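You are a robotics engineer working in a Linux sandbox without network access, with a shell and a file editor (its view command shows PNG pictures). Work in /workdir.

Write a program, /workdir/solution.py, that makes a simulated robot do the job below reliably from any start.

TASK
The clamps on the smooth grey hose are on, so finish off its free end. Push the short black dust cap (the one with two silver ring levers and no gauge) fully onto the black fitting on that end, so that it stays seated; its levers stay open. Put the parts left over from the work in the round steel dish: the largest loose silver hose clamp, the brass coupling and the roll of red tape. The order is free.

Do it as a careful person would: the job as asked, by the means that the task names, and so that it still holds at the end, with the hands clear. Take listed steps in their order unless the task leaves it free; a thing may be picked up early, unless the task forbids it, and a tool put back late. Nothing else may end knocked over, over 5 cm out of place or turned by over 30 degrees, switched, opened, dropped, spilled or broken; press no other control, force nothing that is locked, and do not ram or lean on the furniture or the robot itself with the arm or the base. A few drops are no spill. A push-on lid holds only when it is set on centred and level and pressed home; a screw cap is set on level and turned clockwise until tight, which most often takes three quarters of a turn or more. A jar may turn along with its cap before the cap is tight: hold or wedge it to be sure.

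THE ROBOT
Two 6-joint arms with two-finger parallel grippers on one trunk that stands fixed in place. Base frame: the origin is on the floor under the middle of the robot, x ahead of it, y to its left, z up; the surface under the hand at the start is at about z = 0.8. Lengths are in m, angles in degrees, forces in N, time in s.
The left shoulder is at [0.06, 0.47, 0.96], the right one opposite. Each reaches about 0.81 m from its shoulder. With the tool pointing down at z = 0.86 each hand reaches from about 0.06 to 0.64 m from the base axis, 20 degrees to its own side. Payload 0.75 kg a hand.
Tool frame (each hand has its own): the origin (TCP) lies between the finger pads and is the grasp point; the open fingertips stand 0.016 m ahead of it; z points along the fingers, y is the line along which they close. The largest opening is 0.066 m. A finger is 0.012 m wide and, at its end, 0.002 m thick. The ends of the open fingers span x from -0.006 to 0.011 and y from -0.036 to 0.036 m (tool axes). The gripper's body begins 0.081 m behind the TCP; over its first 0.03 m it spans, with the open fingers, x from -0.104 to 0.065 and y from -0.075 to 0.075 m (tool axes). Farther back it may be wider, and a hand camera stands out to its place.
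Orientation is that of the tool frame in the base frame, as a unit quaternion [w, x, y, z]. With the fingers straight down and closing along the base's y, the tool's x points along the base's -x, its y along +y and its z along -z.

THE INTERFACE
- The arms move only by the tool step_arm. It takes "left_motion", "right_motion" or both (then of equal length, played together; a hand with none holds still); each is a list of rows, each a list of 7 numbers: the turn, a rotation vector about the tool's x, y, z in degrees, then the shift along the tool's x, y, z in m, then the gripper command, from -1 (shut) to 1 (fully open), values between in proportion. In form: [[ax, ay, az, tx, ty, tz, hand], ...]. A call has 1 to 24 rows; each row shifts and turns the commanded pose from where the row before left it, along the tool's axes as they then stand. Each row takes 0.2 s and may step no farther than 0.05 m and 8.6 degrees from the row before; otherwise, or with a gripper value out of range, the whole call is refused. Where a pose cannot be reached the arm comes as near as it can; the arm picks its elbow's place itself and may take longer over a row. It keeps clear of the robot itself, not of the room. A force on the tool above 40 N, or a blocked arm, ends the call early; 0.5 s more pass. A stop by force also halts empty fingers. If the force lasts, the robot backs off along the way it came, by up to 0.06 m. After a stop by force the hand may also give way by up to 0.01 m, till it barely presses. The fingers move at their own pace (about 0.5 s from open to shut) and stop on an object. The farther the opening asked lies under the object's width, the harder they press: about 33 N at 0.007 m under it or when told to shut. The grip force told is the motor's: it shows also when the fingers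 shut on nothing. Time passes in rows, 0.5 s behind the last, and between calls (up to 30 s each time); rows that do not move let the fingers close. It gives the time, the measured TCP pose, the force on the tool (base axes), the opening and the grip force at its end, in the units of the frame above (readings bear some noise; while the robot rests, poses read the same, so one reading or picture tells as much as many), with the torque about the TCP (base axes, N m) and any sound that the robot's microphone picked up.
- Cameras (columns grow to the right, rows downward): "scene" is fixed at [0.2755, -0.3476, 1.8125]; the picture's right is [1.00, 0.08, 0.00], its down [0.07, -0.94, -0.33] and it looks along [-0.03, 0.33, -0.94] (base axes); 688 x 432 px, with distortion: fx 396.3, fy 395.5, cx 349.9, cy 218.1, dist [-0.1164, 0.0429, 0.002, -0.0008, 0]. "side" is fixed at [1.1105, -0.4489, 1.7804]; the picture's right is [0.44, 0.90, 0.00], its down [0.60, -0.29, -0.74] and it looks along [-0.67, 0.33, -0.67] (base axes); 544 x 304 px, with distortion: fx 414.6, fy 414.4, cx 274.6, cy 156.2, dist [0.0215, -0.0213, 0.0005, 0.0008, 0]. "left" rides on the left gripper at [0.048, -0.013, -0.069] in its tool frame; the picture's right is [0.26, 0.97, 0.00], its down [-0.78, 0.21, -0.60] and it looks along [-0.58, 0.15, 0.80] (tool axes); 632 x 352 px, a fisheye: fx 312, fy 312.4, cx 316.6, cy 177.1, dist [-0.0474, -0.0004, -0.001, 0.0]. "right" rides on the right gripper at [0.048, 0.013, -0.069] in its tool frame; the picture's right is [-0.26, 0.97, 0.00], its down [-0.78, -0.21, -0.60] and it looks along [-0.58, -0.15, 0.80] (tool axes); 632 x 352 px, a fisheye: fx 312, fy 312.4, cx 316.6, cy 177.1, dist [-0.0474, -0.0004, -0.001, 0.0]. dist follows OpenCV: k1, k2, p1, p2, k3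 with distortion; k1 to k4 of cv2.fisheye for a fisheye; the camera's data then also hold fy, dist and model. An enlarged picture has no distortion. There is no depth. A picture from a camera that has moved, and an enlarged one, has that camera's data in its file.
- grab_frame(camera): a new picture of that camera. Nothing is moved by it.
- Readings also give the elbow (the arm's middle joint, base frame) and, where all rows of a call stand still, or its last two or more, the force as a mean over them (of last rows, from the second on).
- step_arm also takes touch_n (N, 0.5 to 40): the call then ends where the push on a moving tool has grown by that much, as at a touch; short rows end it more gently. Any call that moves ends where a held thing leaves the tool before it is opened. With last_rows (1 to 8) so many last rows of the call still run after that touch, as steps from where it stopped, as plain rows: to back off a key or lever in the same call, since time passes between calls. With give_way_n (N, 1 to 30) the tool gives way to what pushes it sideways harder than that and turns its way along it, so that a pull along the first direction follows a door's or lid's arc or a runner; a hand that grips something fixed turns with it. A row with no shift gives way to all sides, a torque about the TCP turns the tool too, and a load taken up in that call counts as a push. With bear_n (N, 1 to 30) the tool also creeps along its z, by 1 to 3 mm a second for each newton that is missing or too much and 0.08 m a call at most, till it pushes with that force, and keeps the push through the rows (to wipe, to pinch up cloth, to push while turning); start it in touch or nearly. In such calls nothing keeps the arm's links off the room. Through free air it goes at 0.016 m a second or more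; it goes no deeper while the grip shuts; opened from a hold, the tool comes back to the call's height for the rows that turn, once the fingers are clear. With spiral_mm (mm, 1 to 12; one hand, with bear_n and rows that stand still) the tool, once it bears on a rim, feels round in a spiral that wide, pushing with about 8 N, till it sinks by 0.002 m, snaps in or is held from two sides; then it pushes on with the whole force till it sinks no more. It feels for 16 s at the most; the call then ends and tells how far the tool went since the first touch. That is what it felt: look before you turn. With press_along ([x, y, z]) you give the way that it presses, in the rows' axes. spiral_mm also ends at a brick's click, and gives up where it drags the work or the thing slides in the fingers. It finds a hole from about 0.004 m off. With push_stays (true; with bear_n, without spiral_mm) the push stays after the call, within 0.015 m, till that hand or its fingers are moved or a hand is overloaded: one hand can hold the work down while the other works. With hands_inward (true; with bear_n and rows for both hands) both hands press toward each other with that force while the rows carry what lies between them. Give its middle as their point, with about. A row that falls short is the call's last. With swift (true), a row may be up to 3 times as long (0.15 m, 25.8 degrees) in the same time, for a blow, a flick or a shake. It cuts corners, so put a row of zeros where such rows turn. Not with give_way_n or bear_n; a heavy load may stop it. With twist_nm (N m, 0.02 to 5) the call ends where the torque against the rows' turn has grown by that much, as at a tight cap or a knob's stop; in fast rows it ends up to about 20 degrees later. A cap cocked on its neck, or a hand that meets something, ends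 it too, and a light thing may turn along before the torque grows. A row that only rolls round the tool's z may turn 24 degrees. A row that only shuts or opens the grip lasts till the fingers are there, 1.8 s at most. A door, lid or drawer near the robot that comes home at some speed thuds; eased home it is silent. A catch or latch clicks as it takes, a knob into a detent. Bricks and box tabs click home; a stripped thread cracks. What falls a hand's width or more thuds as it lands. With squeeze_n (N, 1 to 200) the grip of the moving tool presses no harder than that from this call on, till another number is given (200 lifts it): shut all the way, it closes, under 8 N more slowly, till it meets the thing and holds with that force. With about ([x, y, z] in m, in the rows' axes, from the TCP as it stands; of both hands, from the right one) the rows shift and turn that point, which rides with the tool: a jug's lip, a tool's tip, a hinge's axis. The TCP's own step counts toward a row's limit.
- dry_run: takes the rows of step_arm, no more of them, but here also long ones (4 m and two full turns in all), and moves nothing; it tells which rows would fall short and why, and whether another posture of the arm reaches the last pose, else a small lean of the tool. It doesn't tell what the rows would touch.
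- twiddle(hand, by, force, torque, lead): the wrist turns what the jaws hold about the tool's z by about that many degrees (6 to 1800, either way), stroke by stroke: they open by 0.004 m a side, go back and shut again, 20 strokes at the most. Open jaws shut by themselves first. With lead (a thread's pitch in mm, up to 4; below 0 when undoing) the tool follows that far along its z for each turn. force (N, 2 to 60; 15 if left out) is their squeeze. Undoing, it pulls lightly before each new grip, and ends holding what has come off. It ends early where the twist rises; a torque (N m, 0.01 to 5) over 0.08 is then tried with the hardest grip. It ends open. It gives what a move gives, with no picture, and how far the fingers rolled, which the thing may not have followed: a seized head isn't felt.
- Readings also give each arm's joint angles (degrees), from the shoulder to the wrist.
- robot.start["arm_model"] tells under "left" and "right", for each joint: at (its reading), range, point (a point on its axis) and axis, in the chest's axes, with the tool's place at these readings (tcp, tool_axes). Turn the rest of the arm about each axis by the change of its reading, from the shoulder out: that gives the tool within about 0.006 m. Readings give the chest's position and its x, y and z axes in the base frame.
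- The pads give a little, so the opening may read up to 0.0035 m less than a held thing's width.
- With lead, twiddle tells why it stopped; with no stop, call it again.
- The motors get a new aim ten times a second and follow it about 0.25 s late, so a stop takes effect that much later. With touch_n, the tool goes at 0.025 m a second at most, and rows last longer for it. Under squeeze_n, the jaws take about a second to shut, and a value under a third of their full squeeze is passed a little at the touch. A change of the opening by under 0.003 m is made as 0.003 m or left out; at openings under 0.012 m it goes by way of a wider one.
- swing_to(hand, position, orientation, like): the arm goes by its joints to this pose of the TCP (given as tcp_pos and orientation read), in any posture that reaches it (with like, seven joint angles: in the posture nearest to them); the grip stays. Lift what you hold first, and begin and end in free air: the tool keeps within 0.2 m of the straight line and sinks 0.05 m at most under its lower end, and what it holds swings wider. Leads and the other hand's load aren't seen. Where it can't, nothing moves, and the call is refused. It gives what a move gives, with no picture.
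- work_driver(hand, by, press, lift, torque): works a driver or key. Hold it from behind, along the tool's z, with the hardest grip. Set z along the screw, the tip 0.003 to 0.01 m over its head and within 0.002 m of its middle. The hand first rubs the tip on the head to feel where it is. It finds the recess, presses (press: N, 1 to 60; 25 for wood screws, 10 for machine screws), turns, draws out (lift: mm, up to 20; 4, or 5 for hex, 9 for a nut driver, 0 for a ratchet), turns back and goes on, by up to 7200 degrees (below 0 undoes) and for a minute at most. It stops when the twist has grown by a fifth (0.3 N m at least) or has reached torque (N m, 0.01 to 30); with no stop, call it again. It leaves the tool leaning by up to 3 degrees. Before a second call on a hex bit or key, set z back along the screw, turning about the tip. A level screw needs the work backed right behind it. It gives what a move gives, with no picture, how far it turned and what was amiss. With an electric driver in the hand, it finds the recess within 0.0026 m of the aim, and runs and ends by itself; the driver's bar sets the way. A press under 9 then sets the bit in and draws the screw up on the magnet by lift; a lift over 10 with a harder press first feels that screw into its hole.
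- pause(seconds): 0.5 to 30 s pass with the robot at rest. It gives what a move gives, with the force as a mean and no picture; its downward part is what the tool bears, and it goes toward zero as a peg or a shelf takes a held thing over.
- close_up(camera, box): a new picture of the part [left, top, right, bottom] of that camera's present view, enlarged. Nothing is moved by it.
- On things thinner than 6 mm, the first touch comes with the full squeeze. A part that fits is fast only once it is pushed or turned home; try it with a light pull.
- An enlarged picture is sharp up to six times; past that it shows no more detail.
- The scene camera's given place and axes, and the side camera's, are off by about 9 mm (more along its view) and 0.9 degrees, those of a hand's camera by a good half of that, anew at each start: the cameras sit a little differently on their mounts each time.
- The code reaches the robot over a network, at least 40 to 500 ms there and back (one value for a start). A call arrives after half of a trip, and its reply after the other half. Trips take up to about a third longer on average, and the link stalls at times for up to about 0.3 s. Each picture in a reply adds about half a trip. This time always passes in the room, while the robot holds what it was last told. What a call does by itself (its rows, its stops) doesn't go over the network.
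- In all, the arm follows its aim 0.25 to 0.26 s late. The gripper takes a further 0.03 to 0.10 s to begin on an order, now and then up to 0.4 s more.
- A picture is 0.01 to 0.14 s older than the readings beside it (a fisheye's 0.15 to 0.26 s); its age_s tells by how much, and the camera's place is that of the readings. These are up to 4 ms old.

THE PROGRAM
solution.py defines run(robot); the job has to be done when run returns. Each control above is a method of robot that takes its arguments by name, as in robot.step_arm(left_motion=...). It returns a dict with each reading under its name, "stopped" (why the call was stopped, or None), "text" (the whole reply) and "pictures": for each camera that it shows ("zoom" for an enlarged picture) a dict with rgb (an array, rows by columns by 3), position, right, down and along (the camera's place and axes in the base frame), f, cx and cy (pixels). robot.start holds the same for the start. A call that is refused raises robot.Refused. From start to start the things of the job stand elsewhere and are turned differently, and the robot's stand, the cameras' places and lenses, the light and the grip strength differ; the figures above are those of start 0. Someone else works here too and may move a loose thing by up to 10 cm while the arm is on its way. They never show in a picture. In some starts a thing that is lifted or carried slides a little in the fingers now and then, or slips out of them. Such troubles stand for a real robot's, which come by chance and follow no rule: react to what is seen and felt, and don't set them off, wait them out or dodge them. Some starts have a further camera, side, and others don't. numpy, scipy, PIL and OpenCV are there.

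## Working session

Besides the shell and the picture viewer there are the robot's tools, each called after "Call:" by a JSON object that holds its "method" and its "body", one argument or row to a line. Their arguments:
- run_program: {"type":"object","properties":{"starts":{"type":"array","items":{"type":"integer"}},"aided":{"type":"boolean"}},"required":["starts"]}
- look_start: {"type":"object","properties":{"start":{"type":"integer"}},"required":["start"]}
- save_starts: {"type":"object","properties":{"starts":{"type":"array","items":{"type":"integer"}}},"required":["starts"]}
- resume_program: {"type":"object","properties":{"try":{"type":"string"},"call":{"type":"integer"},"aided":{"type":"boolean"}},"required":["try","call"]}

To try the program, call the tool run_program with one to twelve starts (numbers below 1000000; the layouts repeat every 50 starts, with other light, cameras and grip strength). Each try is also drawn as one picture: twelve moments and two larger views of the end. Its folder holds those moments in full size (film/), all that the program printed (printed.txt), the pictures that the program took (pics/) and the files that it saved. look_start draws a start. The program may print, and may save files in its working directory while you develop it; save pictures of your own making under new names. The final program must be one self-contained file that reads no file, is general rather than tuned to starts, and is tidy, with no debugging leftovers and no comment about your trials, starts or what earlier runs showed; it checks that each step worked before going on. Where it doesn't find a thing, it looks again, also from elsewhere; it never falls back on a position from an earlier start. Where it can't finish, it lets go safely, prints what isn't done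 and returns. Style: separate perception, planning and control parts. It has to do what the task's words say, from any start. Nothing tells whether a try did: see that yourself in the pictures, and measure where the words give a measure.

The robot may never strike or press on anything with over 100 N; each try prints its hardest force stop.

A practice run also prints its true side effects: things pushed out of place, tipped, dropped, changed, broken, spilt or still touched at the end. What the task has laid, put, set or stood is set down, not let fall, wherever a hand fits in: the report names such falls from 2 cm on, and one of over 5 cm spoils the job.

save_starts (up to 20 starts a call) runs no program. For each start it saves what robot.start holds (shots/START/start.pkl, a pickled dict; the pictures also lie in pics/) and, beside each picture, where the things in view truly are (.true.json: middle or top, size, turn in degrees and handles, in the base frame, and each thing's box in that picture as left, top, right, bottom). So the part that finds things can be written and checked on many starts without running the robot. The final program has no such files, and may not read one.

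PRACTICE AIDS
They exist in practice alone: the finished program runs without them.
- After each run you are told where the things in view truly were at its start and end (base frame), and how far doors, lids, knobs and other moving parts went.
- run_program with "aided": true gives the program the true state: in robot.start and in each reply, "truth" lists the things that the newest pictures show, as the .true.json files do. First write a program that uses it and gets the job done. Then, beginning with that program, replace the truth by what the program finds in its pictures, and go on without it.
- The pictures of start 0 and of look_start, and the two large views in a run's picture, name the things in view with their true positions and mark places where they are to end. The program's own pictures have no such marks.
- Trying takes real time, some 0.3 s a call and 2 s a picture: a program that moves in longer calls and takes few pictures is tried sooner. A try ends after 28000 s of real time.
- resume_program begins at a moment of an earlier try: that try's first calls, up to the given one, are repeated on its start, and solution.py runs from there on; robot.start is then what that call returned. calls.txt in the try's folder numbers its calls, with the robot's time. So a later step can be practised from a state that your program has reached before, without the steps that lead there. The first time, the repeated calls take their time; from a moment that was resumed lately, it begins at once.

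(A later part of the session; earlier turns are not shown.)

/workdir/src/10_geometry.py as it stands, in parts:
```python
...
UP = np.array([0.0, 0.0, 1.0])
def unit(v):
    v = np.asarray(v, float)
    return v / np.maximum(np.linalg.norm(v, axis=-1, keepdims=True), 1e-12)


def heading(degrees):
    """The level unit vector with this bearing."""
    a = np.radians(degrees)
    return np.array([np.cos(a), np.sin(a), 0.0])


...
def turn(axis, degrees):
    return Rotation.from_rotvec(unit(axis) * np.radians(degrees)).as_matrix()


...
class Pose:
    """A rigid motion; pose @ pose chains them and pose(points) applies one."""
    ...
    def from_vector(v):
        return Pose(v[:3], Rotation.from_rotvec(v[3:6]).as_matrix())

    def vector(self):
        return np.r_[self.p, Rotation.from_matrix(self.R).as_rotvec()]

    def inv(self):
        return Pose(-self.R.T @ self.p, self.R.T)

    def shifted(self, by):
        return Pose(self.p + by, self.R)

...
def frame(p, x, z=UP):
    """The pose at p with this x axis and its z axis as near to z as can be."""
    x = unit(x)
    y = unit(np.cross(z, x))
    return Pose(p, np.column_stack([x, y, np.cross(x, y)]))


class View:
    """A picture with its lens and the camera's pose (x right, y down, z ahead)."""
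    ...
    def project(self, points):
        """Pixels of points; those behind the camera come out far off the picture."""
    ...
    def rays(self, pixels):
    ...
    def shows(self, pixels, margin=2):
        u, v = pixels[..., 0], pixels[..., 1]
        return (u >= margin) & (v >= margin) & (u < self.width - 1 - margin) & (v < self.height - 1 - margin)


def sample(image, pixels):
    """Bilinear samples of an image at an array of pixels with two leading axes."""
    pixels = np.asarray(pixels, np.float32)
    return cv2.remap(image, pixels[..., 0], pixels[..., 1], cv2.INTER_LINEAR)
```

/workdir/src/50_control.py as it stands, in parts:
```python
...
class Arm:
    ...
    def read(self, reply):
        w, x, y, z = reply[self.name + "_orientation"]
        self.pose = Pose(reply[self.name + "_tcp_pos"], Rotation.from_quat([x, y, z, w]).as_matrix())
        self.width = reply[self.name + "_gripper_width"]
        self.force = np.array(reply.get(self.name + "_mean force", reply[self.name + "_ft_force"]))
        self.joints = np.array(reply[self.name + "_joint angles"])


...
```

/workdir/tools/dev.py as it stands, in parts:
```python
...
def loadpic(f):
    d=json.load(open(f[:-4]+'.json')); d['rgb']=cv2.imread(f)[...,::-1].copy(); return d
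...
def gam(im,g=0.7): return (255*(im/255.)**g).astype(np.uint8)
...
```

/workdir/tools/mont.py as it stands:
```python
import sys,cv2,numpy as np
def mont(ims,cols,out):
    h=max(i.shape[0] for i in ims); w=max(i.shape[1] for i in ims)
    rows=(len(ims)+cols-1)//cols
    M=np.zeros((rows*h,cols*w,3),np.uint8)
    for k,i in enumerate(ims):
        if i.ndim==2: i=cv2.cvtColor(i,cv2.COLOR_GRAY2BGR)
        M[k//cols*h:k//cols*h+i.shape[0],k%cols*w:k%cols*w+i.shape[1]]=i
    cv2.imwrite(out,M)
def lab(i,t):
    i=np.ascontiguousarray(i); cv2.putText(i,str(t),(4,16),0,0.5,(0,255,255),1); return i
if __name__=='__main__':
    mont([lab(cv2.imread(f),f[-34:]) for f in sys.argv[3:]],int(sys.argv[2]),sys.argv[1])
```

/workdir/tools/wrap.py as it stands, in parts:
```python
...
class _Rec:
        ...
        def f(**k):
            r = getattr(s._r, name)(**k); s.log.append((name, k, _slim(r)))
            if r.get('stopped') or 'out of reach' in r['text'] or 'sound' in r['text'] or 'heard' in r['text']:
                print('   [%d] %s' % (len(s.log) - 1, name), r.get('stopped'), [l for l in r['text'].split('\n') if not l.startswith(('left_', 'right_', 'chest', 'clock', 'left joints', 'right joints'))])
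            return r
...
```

View /workdir/v/a.png

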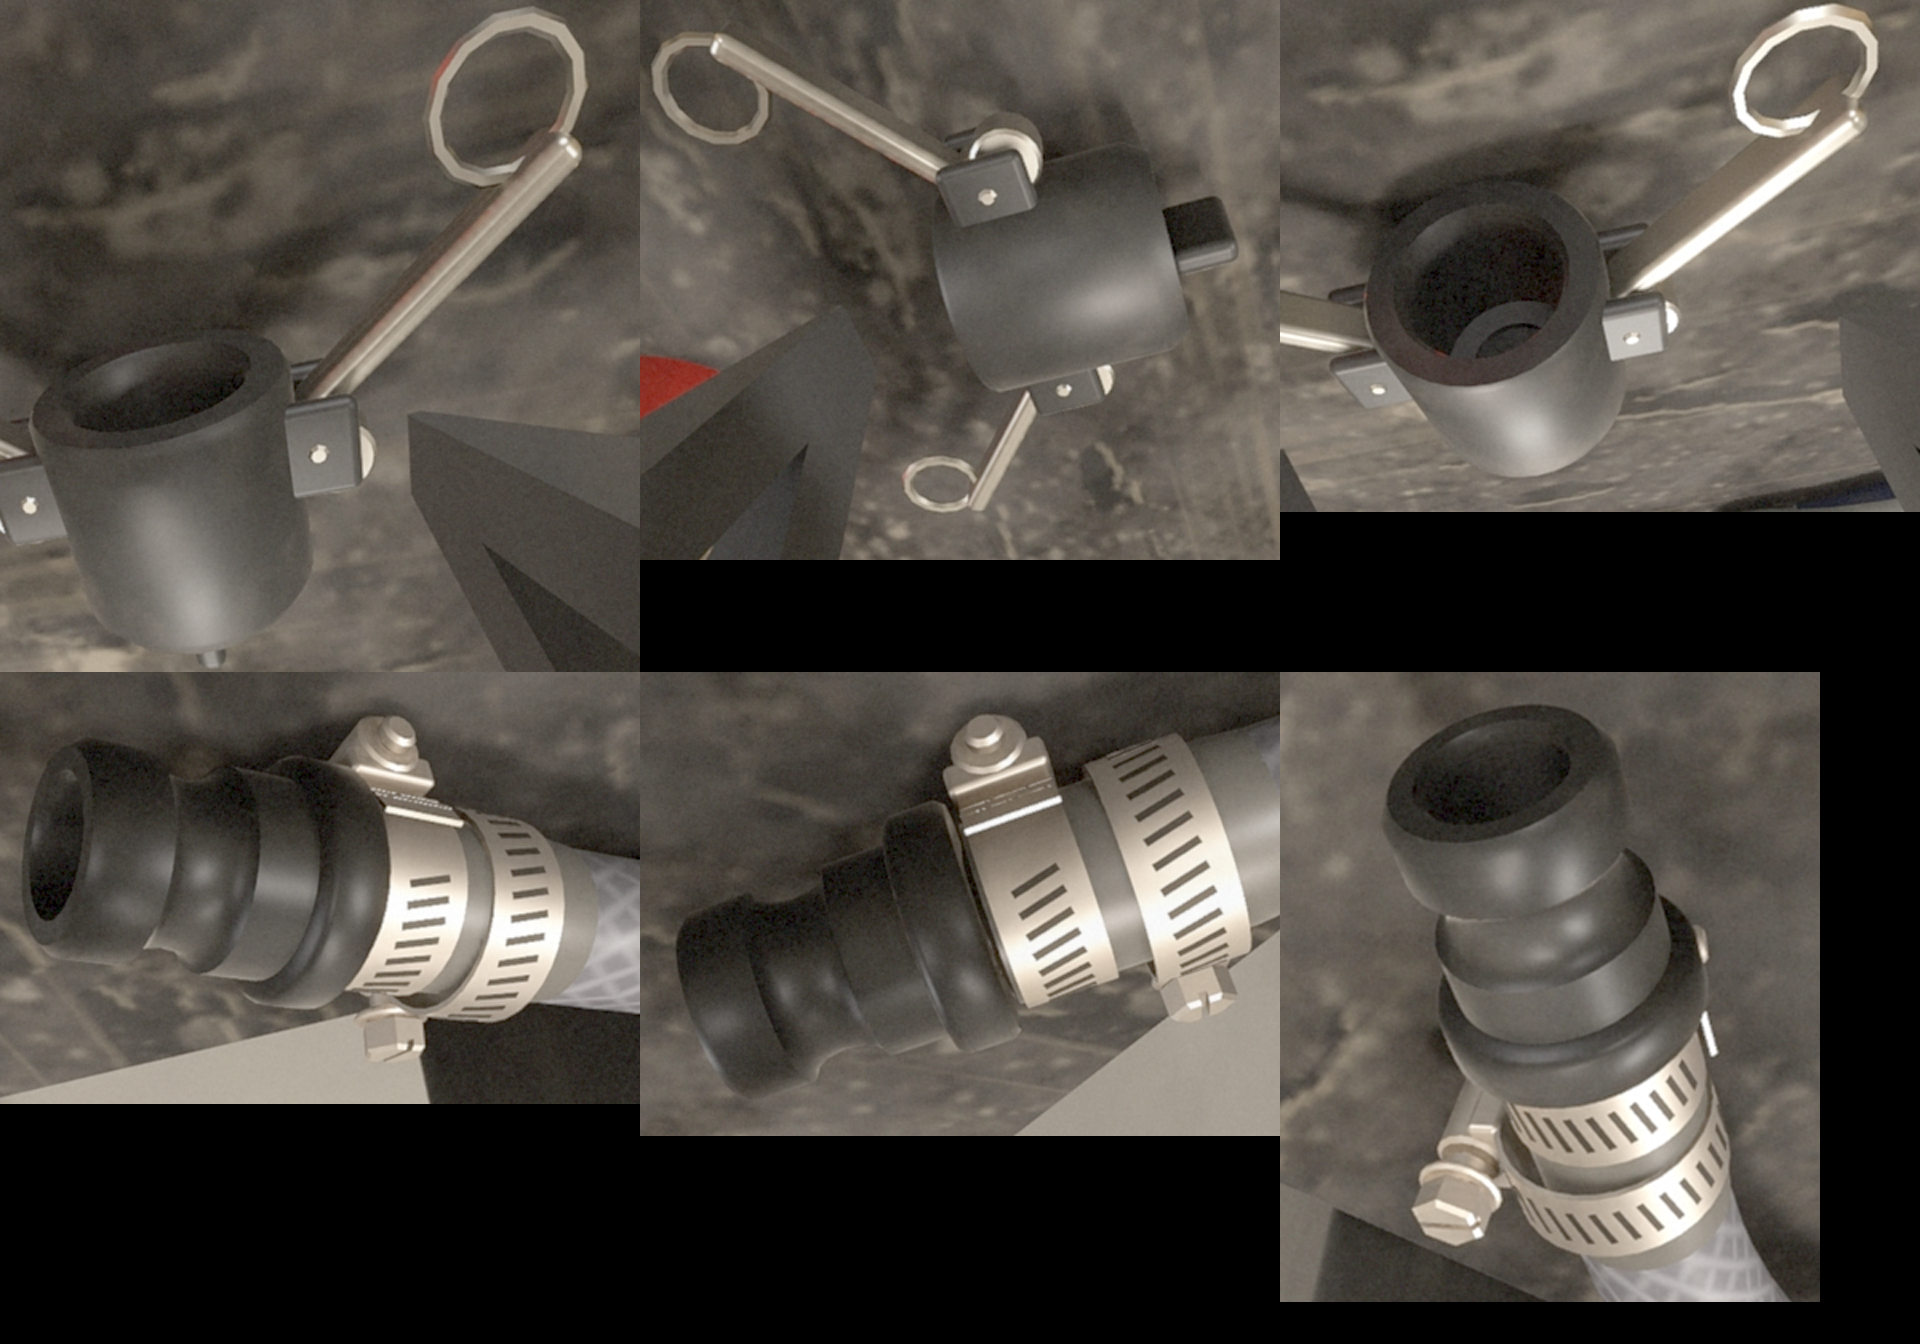

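```bash
cd /workdir; cat > src/20_fit.py <<'E'


# ---------------------------------------------------------------------------
# Perception: fitting solid models to the edges in a picture
# ---------------------------------------------------------------------------

MM = 0.001
EDGE_STEP = 0.7 * MM


def spaced(a, b):
    count = max(1, int(round(np.linalg.norm(b - a) / EDGE_STEP)))
    return a + (b - a) * ((np.arange(count) + 0.5) / count)[:, None]


class Lathe:
    """A turned solid about x. Its profile runs anticlockwise through (x, radius[, crease weight]), in mm."""

    CELL = 0.1 * MM
    MARCH = np.r_[0.5, 1, np.arange(2, 20, 1.5), np.arange(20, 70, 3)] * MM

    def __init__(self, profile, pose=Pose(), weight=1.0):
        self.pose, self.weight = pose, weight
        self.corners = np.array([p[:2] for p in profile], float) * MM
        self.creases = [p[2] if len(p) > 2 else 0.0 for p in profile]
        run = np.roll(self.corners, -1, 0) - self.corners
        self.normals = unit(np.column_stack([run[:, 1], -run[:, 0]]))
        self.low = np.array([self.corners[:, 0].min() - 2 * self.CELL, 0.0])
        cells = np.round((self.corners - self.low) / self.CELL).astype(np.int32)
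        self.section = np.zeros(cells.max(0)[::-1] + 3, np.uint8)
        cv2.fillPoly(self.section, [cells], 1)
        self.section = cv2.erode(self.section, np.ones((3, 3), np.uint8)) > 0

    def curves(self, eye):
        """Yields (name, points, tangents, weight) of outlines and creases as seen from the eye."""
        off_axis, toward = np.hypot(eye[1], eye[2]), np.arctan2(eye[2], eye[1])
        for i, (x, r) in enumerate(self.corners):
            before, after = self.normals[i - 1], self.normals[i]
            if r > 0:
                phi = np.linspace(0, 2 * np.pi, max(12, int(2 * np.pi * r / EDGE_STEP)), endpoint=False)
                look = np.array([np.full_like(phi, eye[0] - x), off_axis * np.cos(phi - toward) - r])
                front_a, front_b = before @ look > 0, after @ look > 0
                convex = before[0] * after[1] - before[1] * after[0] > 0
                weight = np.where(front_a & front_b, self.creases[i], (front_a != front_b) * convex)
                keep, c, s = weight > 0, np.cos(phi), np.sin(phi)
                yield ((i, 0), np.column_stack([np.full_like(phi, x), r * c, r * s])[keep],
                       np.column_stack([0 * c, -s, c])[keep], weight[keep])
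            if after[1] > 0.05:
                cosine = (r - after[0] * (eye[0] - x) / after[1]) / max(off_axis, 1e-9)
                x2, r2 = self.corners[(i + 1) % len(self.corners)]
                for side in (1, -1) if abs(cosine) < 1 else ():
                    phi = toward + side * np.arccos(cosine)
                    a, b = (np.array([u, v * np.cos(phi), v * np.sin(phi)]) for u, v in ((x, r), (x2, r2)))
                    points = spaced(a, b)
                    yield (i, side), points, np.tile(unit(b - a), (len(points), 1)), np.ones(len(points))

    def hides(self, points, eye):
        steps = points[:, None] + unit(eye - points)[:, None] * self.MARCH[:, None]
        column = np.round((steps[..., 0] - self.low[0]) / self.CELL).astype(int)
        row = np.round(np.hypot(steps[..., 1], steps[..., 2]) / self.CELL).astype(int)
        rows, columns = self.section.shape
        return self.section[np.minimum(row, rows - 1), np.clip(column, 0, columns - 1)].any(1)


class Prism:
    """A convex solid between two like polygons (mm); without ends, the edges of the first give no outline."""

    def __init__(self, first, second, pose=Pose(), weight=1.0, crease=0.0, ends=True):
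        self.pose, self.weight, self.crease = pose, weight, crease
        n = len(first)
        self.corners = np.array([*first, *second], float) * MM
        faces = [[i, (i + 1) % n, (i + 1) % n + n, i + n] for i in range(n)] + [range(n), range(n, 2 * n)]
        self.middles = np.array([self.corners[list(face)].mean(0) for face in faces])
        normals = np.array([np.linalg.svd(self.corners[list(face)] - middle)[2][2]
                            for face, middle in zip(faces, self.middles)])
        self.normals = normals * np.sign(np.sum(normals * (self.middles - self.corners.mean(0)), 1))[:, None]
        self.edges = [(i, i + n, (i - 1) % n, i) for i in range(n)]
        self.edges += [(i + n, (i + 1) % n + n, i, n + 1) for i in range(n)]
        self.edges += [(i, (i + 1) % n, i, n) for i in range(n) if ends]

    def curves(self, eye):
        front = np.sum(self.normals * (eye - self.middles), 1) > 0
        for i, (a, b, face_a, face_b) in enumerate(self.edges):
            weight = self.crease if front[face_a] and front[face_b] else float(front[face_a] != front[face_b])
            if weight:
                points = spaced(self.corners[a], self.corners[b])
                tangents = np.tile(unit(self.corners[b] - self.corners[a]), (len(points), 1))
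                yield (i, 0), points, tangents, np.full(len(points), weight)

    def hides(self, points, eye, margin=-0.15 * MM):
        limits = np.sum(self.normals * self.middles, 1) + margin
        height, rate = points @ self.normals.T - limits, (eye - points) @ self.normals.T
        crossing = -height / np.where(np.abs(rate) < 1e-12, 1e-12, rate)
        enter = np.where(rate < 0, crossing, 0.0).max(1)
        leave = np.where(rate >= 0, crossing, 1.0).min(1)
        return np.maximum(enter, 0.0) < leave


class Marks:
    """Straight edges (mm) that hide nothing."""

    def __init__(self, lines, pose=Pose(), weight=1.0):
        self.pose, self.weight = pose, weight
        self.lines = np.array(lines, float) * MM

    def curves(self, eye):
        for i, (a, b) in enumerate(self.lines):
            points = spaced(a, b)
            yield (i, 0), points, np.tile(unit(b - a), (len(points), 1)), np.ones(len(points))

    def hides(self, points, eye):
        return np.zeros(len(points), bool)


def block(low, high, pose=Pose(), **options):
    corners = [(low[0], low[1]), (high[0], low[1]), (high[0], high[1]), (low[0], high[1])]
    return Prism([(*c, low[2]) for c in corners], [(*c, high[2]) for c in corners], pose, **options)


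def disc(x0, x1, radius, pose=Pose(), crease=0.0, weight=1.0):
    return Lathe([(x1, 0), (x1, radius, crease), (x0, radius, crease), (x0, 0)], pose, weight)


def upright_at(x, y, z=0.0):
    """The pose that stands a lathe's axis along z, at a place given in mm."""
    return frame(np.array([x, y, z]) * MM, UP, (1, 0, 0))


class Outline:
    """The edge points of a model at a pose that a view should show, in the model's frame."""

    def __init__(self, parts, pose, view, others=()):
        eye = pose.inv()(view.pose.p)
        self.names, chunks = [], []
        for k, part in enumerate(parts):
            for name, points, tangents, weight in part.curves(part.pose.inv()(eye)) if part.weight else ():
                chunks.append(np.column_stack([part.pose(points), tangents @ part.pose.R.T, weight * part.weight,
                                               np.full(len(points), len(self.names))]))
                self.names.append((k, *name))
        table = np.concatenate(chunks)
        table = table[view.shows(view.project(pose(table[:, :3])), 4)]
        for part, where in [(part, pose) for part in parts] + list(others):
            inward = (where @ part.pose).inv()
            table = table[~part.hides((inward @ pose)(table[:, :3]), inward(view.pose.p))]
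        self.points, self.tangents = table[:, :3], table[:, 3:6]
        self.weights, self.curve = table[:, 6], table[:, 7].astype(int)

    def in_picture(self, pose, view):
        """The pixels of the points, and the unit normals of the edges there."""
        pixels = view.project(pose(self.points))
        along = unit(view.project(pose(self.points + 0.1 * MM * self.tangents)) - pixels)
        return pixels, np.column_stack([-along[:, 1], along[:, 0]])


class EdgeImage:
    """Gradients of a view at several scales, in units of the picture's usual contrast."""

    def __init__(self, view, plane=None):
        self.view = view
        self.plane = np.sqrt(view.rgb.astype(np.float32).mean(2) + 4) if plane is None else plane
        self.cache = {}

    def gradient(self, sigma):
        sigma = 2 ** (round(2 * np.log2(max(sigma, 1.0))) / 2)
        if sigma not in self.cache:
            smooth = cv2.GaussianBlur(self.plane, (0, 0), sigma)
            g = np.dstack([cv2.Sobel(smooth, cv2.CV_32F, 1, 0), cv2.Sobel(smooth, cv2.CV_32F, 0, 1)])
            self.cache[sigma] = g / max(float(np.median(np.linalg.norm(g, axis=2))), 1e-6)
        return self.cache[sigma]

    def direction_field(self, sigma, blur):
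        """Thinned edges as doubled-angle vectors, spread by the blur."""
        g = self.gradient(sigma)
        size = np.linalg.norm(g, axis=2) + 1e-6
        grid = np.dstack(np.meshgrid(np.arange(size.shape[1]), np.arange(size.shape[0])))
        step = g / size[..., None]
        crest = (size >= sample(size, grid + step)) & (size > sample(size, grid - step))
        strength = crest * size ** 2 / (size ** 2 + 6.0)
        c, s = step[..., 0], step[..., 1]
        field = np.dstack([strength * (c * c - s * s), strength * 2 * c * s]).astype(np.float32)
        return cv2.GaussianBlur(field, (0, 0), blur) * np.float32(2.5 * blur)

    def match(self, outline, pose, reach):
        """For each outline point: its pixel and normal, the pixels to the likeliest edge, and that edge's worth."""
        pixels, normals = outline.in_picture(pose, self.view)
        scale = self.scale(pose(outline.points.mean(0)))
        span = max(reach * scale, 2.0)
        offsets = np.linspace(-span, span, 2 * int(min(np.ceil(span * 1.5), 24)) + 1)
        g = sample(self.gradient(max(0.1 * MM * scale, span / 14)),
                   pixels[:, None] + offsets[:, None] * normals[:, None])
        across = np.einsum("nkc,nc->nk", g, normals)
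        aslant = np.abs(g[..., 0] * normals[:, 1:] - g[..., 1] * normals[:, :1])
        total, count = np.stack([across, aslant]), np.ones((len(pixels), 1))
        pooled = total.copy()
        for k in (1, 2):
            near = ((outline.curve[k:] == outline.curve[:-k])
                    & (np.linalg.norm(outline.points[k:] - outline.points[:-k], axis=1) < 3 * EDGE_STEP))[:, None]
            pooled[:, k:] += total[:, :-k] * near
            pooled[:, :-k] += total[:, k:] * near
            count[k:] += near
            count[:-k] += near
        across, aslant = np.abs(pooled[0]) / count, pooled[1] / count
        worth = np.maximum(across - aslant, 0) / (across + 1.5)
        worth[:, 1:-1] *= (across[:, 1:-1] >= across[:, :-2]) & (across[:, 1:-1] > across[:, 2:])
        best = 1 + np.argmax((worth * np.exp(-(offsets / span) ** 2))[:, 1:-1], 1)
        rows = np.arange(len(best))
        a, b, c = (across[rows, best + k] for k in (-1, 0, 1))
        fraction = np.clip(0.5 * (a - c) / np.minimum(a - 2 * b + c, -1e-6), -0.5, 0.5)
        return pixels, normals, offsets[best] + fraction * (offsets[1] - offsets[0]), worth[rows, best]

    def scale(self, point):
        """Pixels per metre at a point."""
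        return self.view.f[0] / np.linalg.norm(point - self.view.pose.p)


class Fitter:
    """Finds the pose of a model in a picture, near a guess with the given spreads (mm, degrees; model axes)."""

    def __init__(self, parts, image, guess, spreads, others=()):
        self.parts, self.image, self.guess, self.others = parts, image, guess, others
        self.spreads = np.r_[np.array(spreads[:3]) * MM, np.radians(spreads[3:])]

    def outline(self, pose):
        return Outline(self.parts, pose, self.image.view, self.others)

    def stray(self, pose):
        return (self.guess.inv() @ pose).vector() / self.spreads

    def refine(self, pose, reaches):
        """Pulls the pose onto edges within shrinking reaches (mm); gives it with the share of edges met."""
        view, score = self.image.view, 0.0
        for reach in reaches:
            outline = self.outline(pose)
            if len(outline.points) < 20:
                return pose, 0.0
            scale = self.image.scale(pose(outline.points.mean(0)))
            for _ in range(3):
                pixels, normals, offsets, worth = self.image.match(outline, pose, reach * MM)
                nudged = [pose @ Pose.from_vector(1e-5 * axis) for axis in np.eye(6)]
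                rates = np.column_stack([np.sum((view.project(p(outline.points)) - pixels) * normals, 1)
                                         for p in nudged]) / 1e-5
                noise, step = max(0.3 * reach * MM * scale, 0.6), np.zeros(6)
                for _ in range(4):
                    weights = worth * outline.weights / (1 + ((offsets - rates @ step) / noise) ** 2) ** 2
                    weighted = rates.T * weights / (4 * noise ** 2)
                    step = np.linalg.solve(weighted @ rates + np.diag(self.spreads ** -2.0),
                                           weighted @ offsets - self.stray(pose) / self.spreads)
                pose = pose @ Pose.from_vector(step)
            met = worth * np.exp(-((offsets - rates @ step) / max(0.25 * MM * scale, 1.0)) ** 2)
            score = float(met @ outline.weights / outline.weights.sum())
        return pose, score

    def rough(self, count, blur):
        """The likeliest poses of a sweep over the spreads, judged by blurred edges (mm)."""
        view, rng = self.image.view, np.random.default_rng(0)
        outline = self.outline(self.guess)
        if len(outline.points) < 20:
            return []
        middle = self.guess(outline.points.mean(0))
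        scale, sight = self.image.scale(middle), unit(middle - view.pose.p)
        field = self.image.direction_field(0.25 * blur * MM * scale, max(blur * MM * scale, 1.0))
        reach = 2.5 * self.spreads[:3].max() * scale
        steps = np.linspace(-reach, reach, 2 * int(min(reach / (blur * MM * scale), 20) + 1) + 1)
        shifts = np.stack(np.meshgrid(steps, steps), -1).reshape(-1, 2)
        across = view.rays(view.project(middle) + shifts) * np.linalg.norm(middle - view.pose.p)
        moves = view.pose.p + across - middle
        penalty = 0.004 * np.sum((moves @ self.guess.R / self.spreads[:3]) ** 2, 1)
        depth_spread = np.linalg.norm(sight @ self.guess.R * self.spreads[:3])
        few = slice(None, None, max(1, len(outline.points) // 220))
        found = []
        for trial in range(60):
            jitter = rng.normal(size=4) * (trial > 0)
            pose = (self.guess @ Pose.from_vector(np.r_[0, 0, 0, jitter[1:] * self.spreads[3:]])).shifted(
                sight * jitter[0] * depth_spread)
            pixels, normals = (a[few] for a in outline.in_picture(pose, view))
            c, s = normals.T
            doubled = np.column_stack([c * c - s * s, 2 * c * s]) * outline.weights[few, None]
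            scores = np.einsum("snc,nc->s", sample(field, shifts[:, None] + pixels), doubled)
            scores = scores / outline.weights[few].sum() - penalty
            best = int(np.argmax(scores))
            found.append((scores[best], pose.shifted(moves[best])))
        return [pose for _, pose in sorted(found, key=lambda f: -f[0])[:count]]

    def solve(self, count=6, blur=1.0):
        """The best pose and its score."""
        starts = [self.guess] + self.rough(count, blur)
        results = [self.refine(pose, (2.5 * blur, 1.3 * blur, 0.7)) for pose in starts]
        pose, _ = max(results, key=lambda r: r[1] - 0.002 * np.sum(self.stray(r[0]) ** 2))
        return self.refine(pose, (0.7, 0.45))
E
cat > exp/models0.py <<'E'
def cap_parts(q):
    R=q['R'];L=q['L'];f=q['f'];g=q['g']
    parts=[Lathe([(0,q['rm'],0.6),(0,R-f),(-0.3*f,R-0.3*f,0.5),(-f,R),(-L+g,R),(-L+0.3*g,R-0.3*g,0.5),(-L,R-g),(-L,0),(-28,0),(-28,q['rb']),(-q['ch'],q['rb'],0.0)]),
           block((-q['lugx'],-q['lugy'],-q['lugz']),(-L,q['lugy'],q['lugz']),weight=0.7)]
    for s in (1,-1):
        side=Pose(R=turn((1,0,0),90-90*s))
        for z in (1,-1):
            zs=sorted((z*q['ez0'],z*q['ez1']))
            parts.append(block((q['ex0'],17,zs[0]),(q['ex1'],q['ey'],zs[1]),side,weight=0.7))
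        parts.append(disc(-q['pz'],q['pz'],q['pr'],side@upright_at(q['px'],q['py']),crease=1.0,weight=2.0))
        parts.append(disc(-q['cz'],q['cz'],q['cr'],side@upright_at(q['cx'],q['cy']),crease=0.3))
        lever=side@frame(np.array([q['lx'],q['ly'],0])*MM,heading(q['la']))
        t,h=q['lt'],q['lh']; c=0.6
        sec=[(-t,-h+c),(-t+c,-h),(t-c,-h),(t,-h+c),(t,h-c),(t-c,h),(-t+c,h),(-t,h-c)]
        parts.append(Prism([(0,*p) for p in sec],[(q['ll'],*p) for p in sec],lever,ends=False))
        parts.append(Lathe([(q['w']*np.cos(a),q['rr']+q['w']*np.sin(a)) for a in np.radians(np.arange(0,360,60))],side@upright_at(q['rx'],q['ry']),weight=0.6))
    return parts
CAPQ=dict(R=18.4,L=38,f=1.0,g=1.5,rm=14,rb=12.5,ch=1.5,lugx=48,lugy=2,lugz=7,ez0=5,ez1=7.5,ex0=-17,ex1=-5,ey=25.5,pz=8,pr=1.2,px=-11,py=20.4,cz=4,cr=5,cx=-14,cy=22,lx=-7,ly=20,la=55,lt=1.5,lh=4,ll=36,w=0.7,rr=6.5,rx=21,ry=44)
def fit_parts(q):
    R=q['R'];C=q['C'];f=q['f']
    g0,g1,gr=q['g0'],q['g1'],q['gr']
    groove=[(g0+(g1-g0)*t,R-(R-gr)*(1-(2*t-1)**2)) for t in (0.15,0.32,0.5,0.68,0.85)]
    parts=[Lathe([(0,q['rb'],0.7),(0,q['rt'],0.5),(q['tx'],R),(g0,R,0.7),*groove,(g1,R,0.6),(q['c0'],R,0.4),(q['c0'],C-f),(q['c0']-0.3*f,C-0.3*f),(q['c0']-f,C),(q['c1']+f,C),(q['c1']+0.3*f,C-0.3*f),(q['c1'],C-f),(q['c1'],q['H']),(-66,q['H']),(-66,q['rb'])]),
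       Lathe([(q['b0'],q['H']),(q['b0'],q['B'],1.0),(q['b1'],q['B'],1.0),(q['b1'],q['H'])],weight=1.3),
       Lathe([(q['d0'],q['H']),(q['d0'],q['D'],1.0),(q['d1'],q['D'],1.0),(q['d1'],q['H'])],Pose(np.array([0,q['dy'],q['dz']])*MM),weight=1.0),
       disc(q['s0'],q['s1'],q['sr'],Pose(R=turn((1,0,0),q['sa']))@upright_at(q['sx'],q['sy']),weight=0.7),
       disc(-q['hl'],q['s0'],q['hr'],Pose(R=turn((1,0,0),q['sa']))@upright_at(q['sx'],q['sy']),weight=0.4)]
    return parts
FITQ=dict(R=11.9,C=15,f=1.5,g0=-9,g1=-19,gr=9.5,rb=8,rt=10.5,tx=-3,c0=-27,c1=-34,H=11.5,b0=-35,b1=-44,B=12.3,d0=-49,d1=-58,D=13.5,dy=1.0,dz=0,s0=9,s1=15,sr=4.2,sa=0,sx=-55,sy=18,hl=7,hr=3.8)
E
cat >> tools/dev.py <<'E'
def overlay(view,items,g=0.6,k=1):
    im=gam(view.rgb[...,::-1],g).copy()
    if k!=1: im=cv2.resize(im,None,fx=k,fy=k,interpolation=cv2.INTER_CUBIC if k>1 else cv2.INTER_AREA)
    for j,it in enumerate(items):
        parts,pose=it[:2]; o=Outline(parts,pose,view,it[2] if len(it)>2 else ())
        for p in view.project(pose(o.points)):
            cv2.circle(im,(int(round((p[0]+.5)*k-.5)),int(round((p[1]+.5)*k-.5))),0 if k<1 else 1,[(0,255,0),(255,100,255),(255,255,0)][j%3],-1)
    return im
E
cat > /tmp/a.py <<'E'
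exec(open('/workdir/tools/dev.py').read()); exec(open('/workdir/exp/models0.py').read())
import time
d='runs/005_start3/pics/'; ims=[]; out={}
for n in ['061','070','077','083','092','101']:
    v=View(loadpic(d+n+'_zoom.png')); g=frame([0.345,-0.07,0.8185],heading(180)); t=time.time()
    P,s=Fitter(cap_parts(CAPQ),EdgeImage(v),g,(7,7,7,4,4,4)).solve(blur=1.3); print(n,s,(g.inv()@P).vector()*[1e3,1e3,1e3,57.3,57.3,57.3],time.time()-t); out[n]=P
    ims.append(overlay(v,[(cap_parts(CAPQ),P)],k=0.75))
for n in ['114','121','130','139','144','153']:
    v=View(loadpic(d+n+'_zoom.png')); a=unit(heading(138)+[0,0,0.05]); g=frame(np.array([0.478,-0.331,0.817])+a*0.033,a)
    P,s=Fitter(fit_parts(FITQ),EdgeImage(v),g,(7,7,7,4,4,4)).solve(blur=1.0); print(n,s,(g.inv()@P).vector()*[1e3,1e3,1e3,57.3,57.3,57.3]); out[n]=P
    ims.append(overlay(v,[(fit_parts(FITQ),P)],k=0.75))
mont(ims,4,'v/a.png'); pickle.dump({k:v.vector() for k,v in out.items()},open('/tmp/p.pkl','wb'))
E
python3 /tmp/a.py
```

```text
061 0.24817116289143876 [ 2.3825 -2.7129  0.994  -5.8824 -1.9608 -1.0369] 1.0550591945648193
070 0.24828002896963292 [ 4.617  -5.9178  0.2005 -6.006  -2.343  -0.6164] 0.9643876552581787
077 0.22149152904754527 [ 9.6924  0.6526  0.1652 -2.3939 -3.9881 -0.2091] 0.9862930774688721
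083 0.21025218664575437 [ 4.3682 -7.7803  4.7548 -3.2891 -2.2778 -1.3711] 0.9465394020080566
092 0.22928989865911076 [ 6.1599  8.8162 -5.0035 -2.2343 -0.8246 -0.9115] 0.9721722602844238
101 0.261749979891219 [ 0.2537 -6.8939  4.02    0.803  -3.4281 -0.5264] 0.9417061805725098
114 0.32690198940275267 [ 3.6594 -4.65    3.0509  0.5687 -2.3162 -0.1576]
121 0.4004649486569366 [ 4.2952  8.9902 -2.265  -0.126  -4.4136 -2.4294]
130 0.28616492950786765 [ 8.4671  1.7047 -0.2091  1.7444 -3.5807  1.6275]
139 0.2076328203758646 [ 6.1569 -8.8066  7.4069  0.1523 -4.1466  2.3577]
144 0.22343801822995796 [ 7.5871 -0.3908 -2.861  -2.8611 -5.2417  1.1131]
153 0.30030997181163593 [-2.48   -3.0896  8.9252  0.3803 -3.8005 -1.9057]
```

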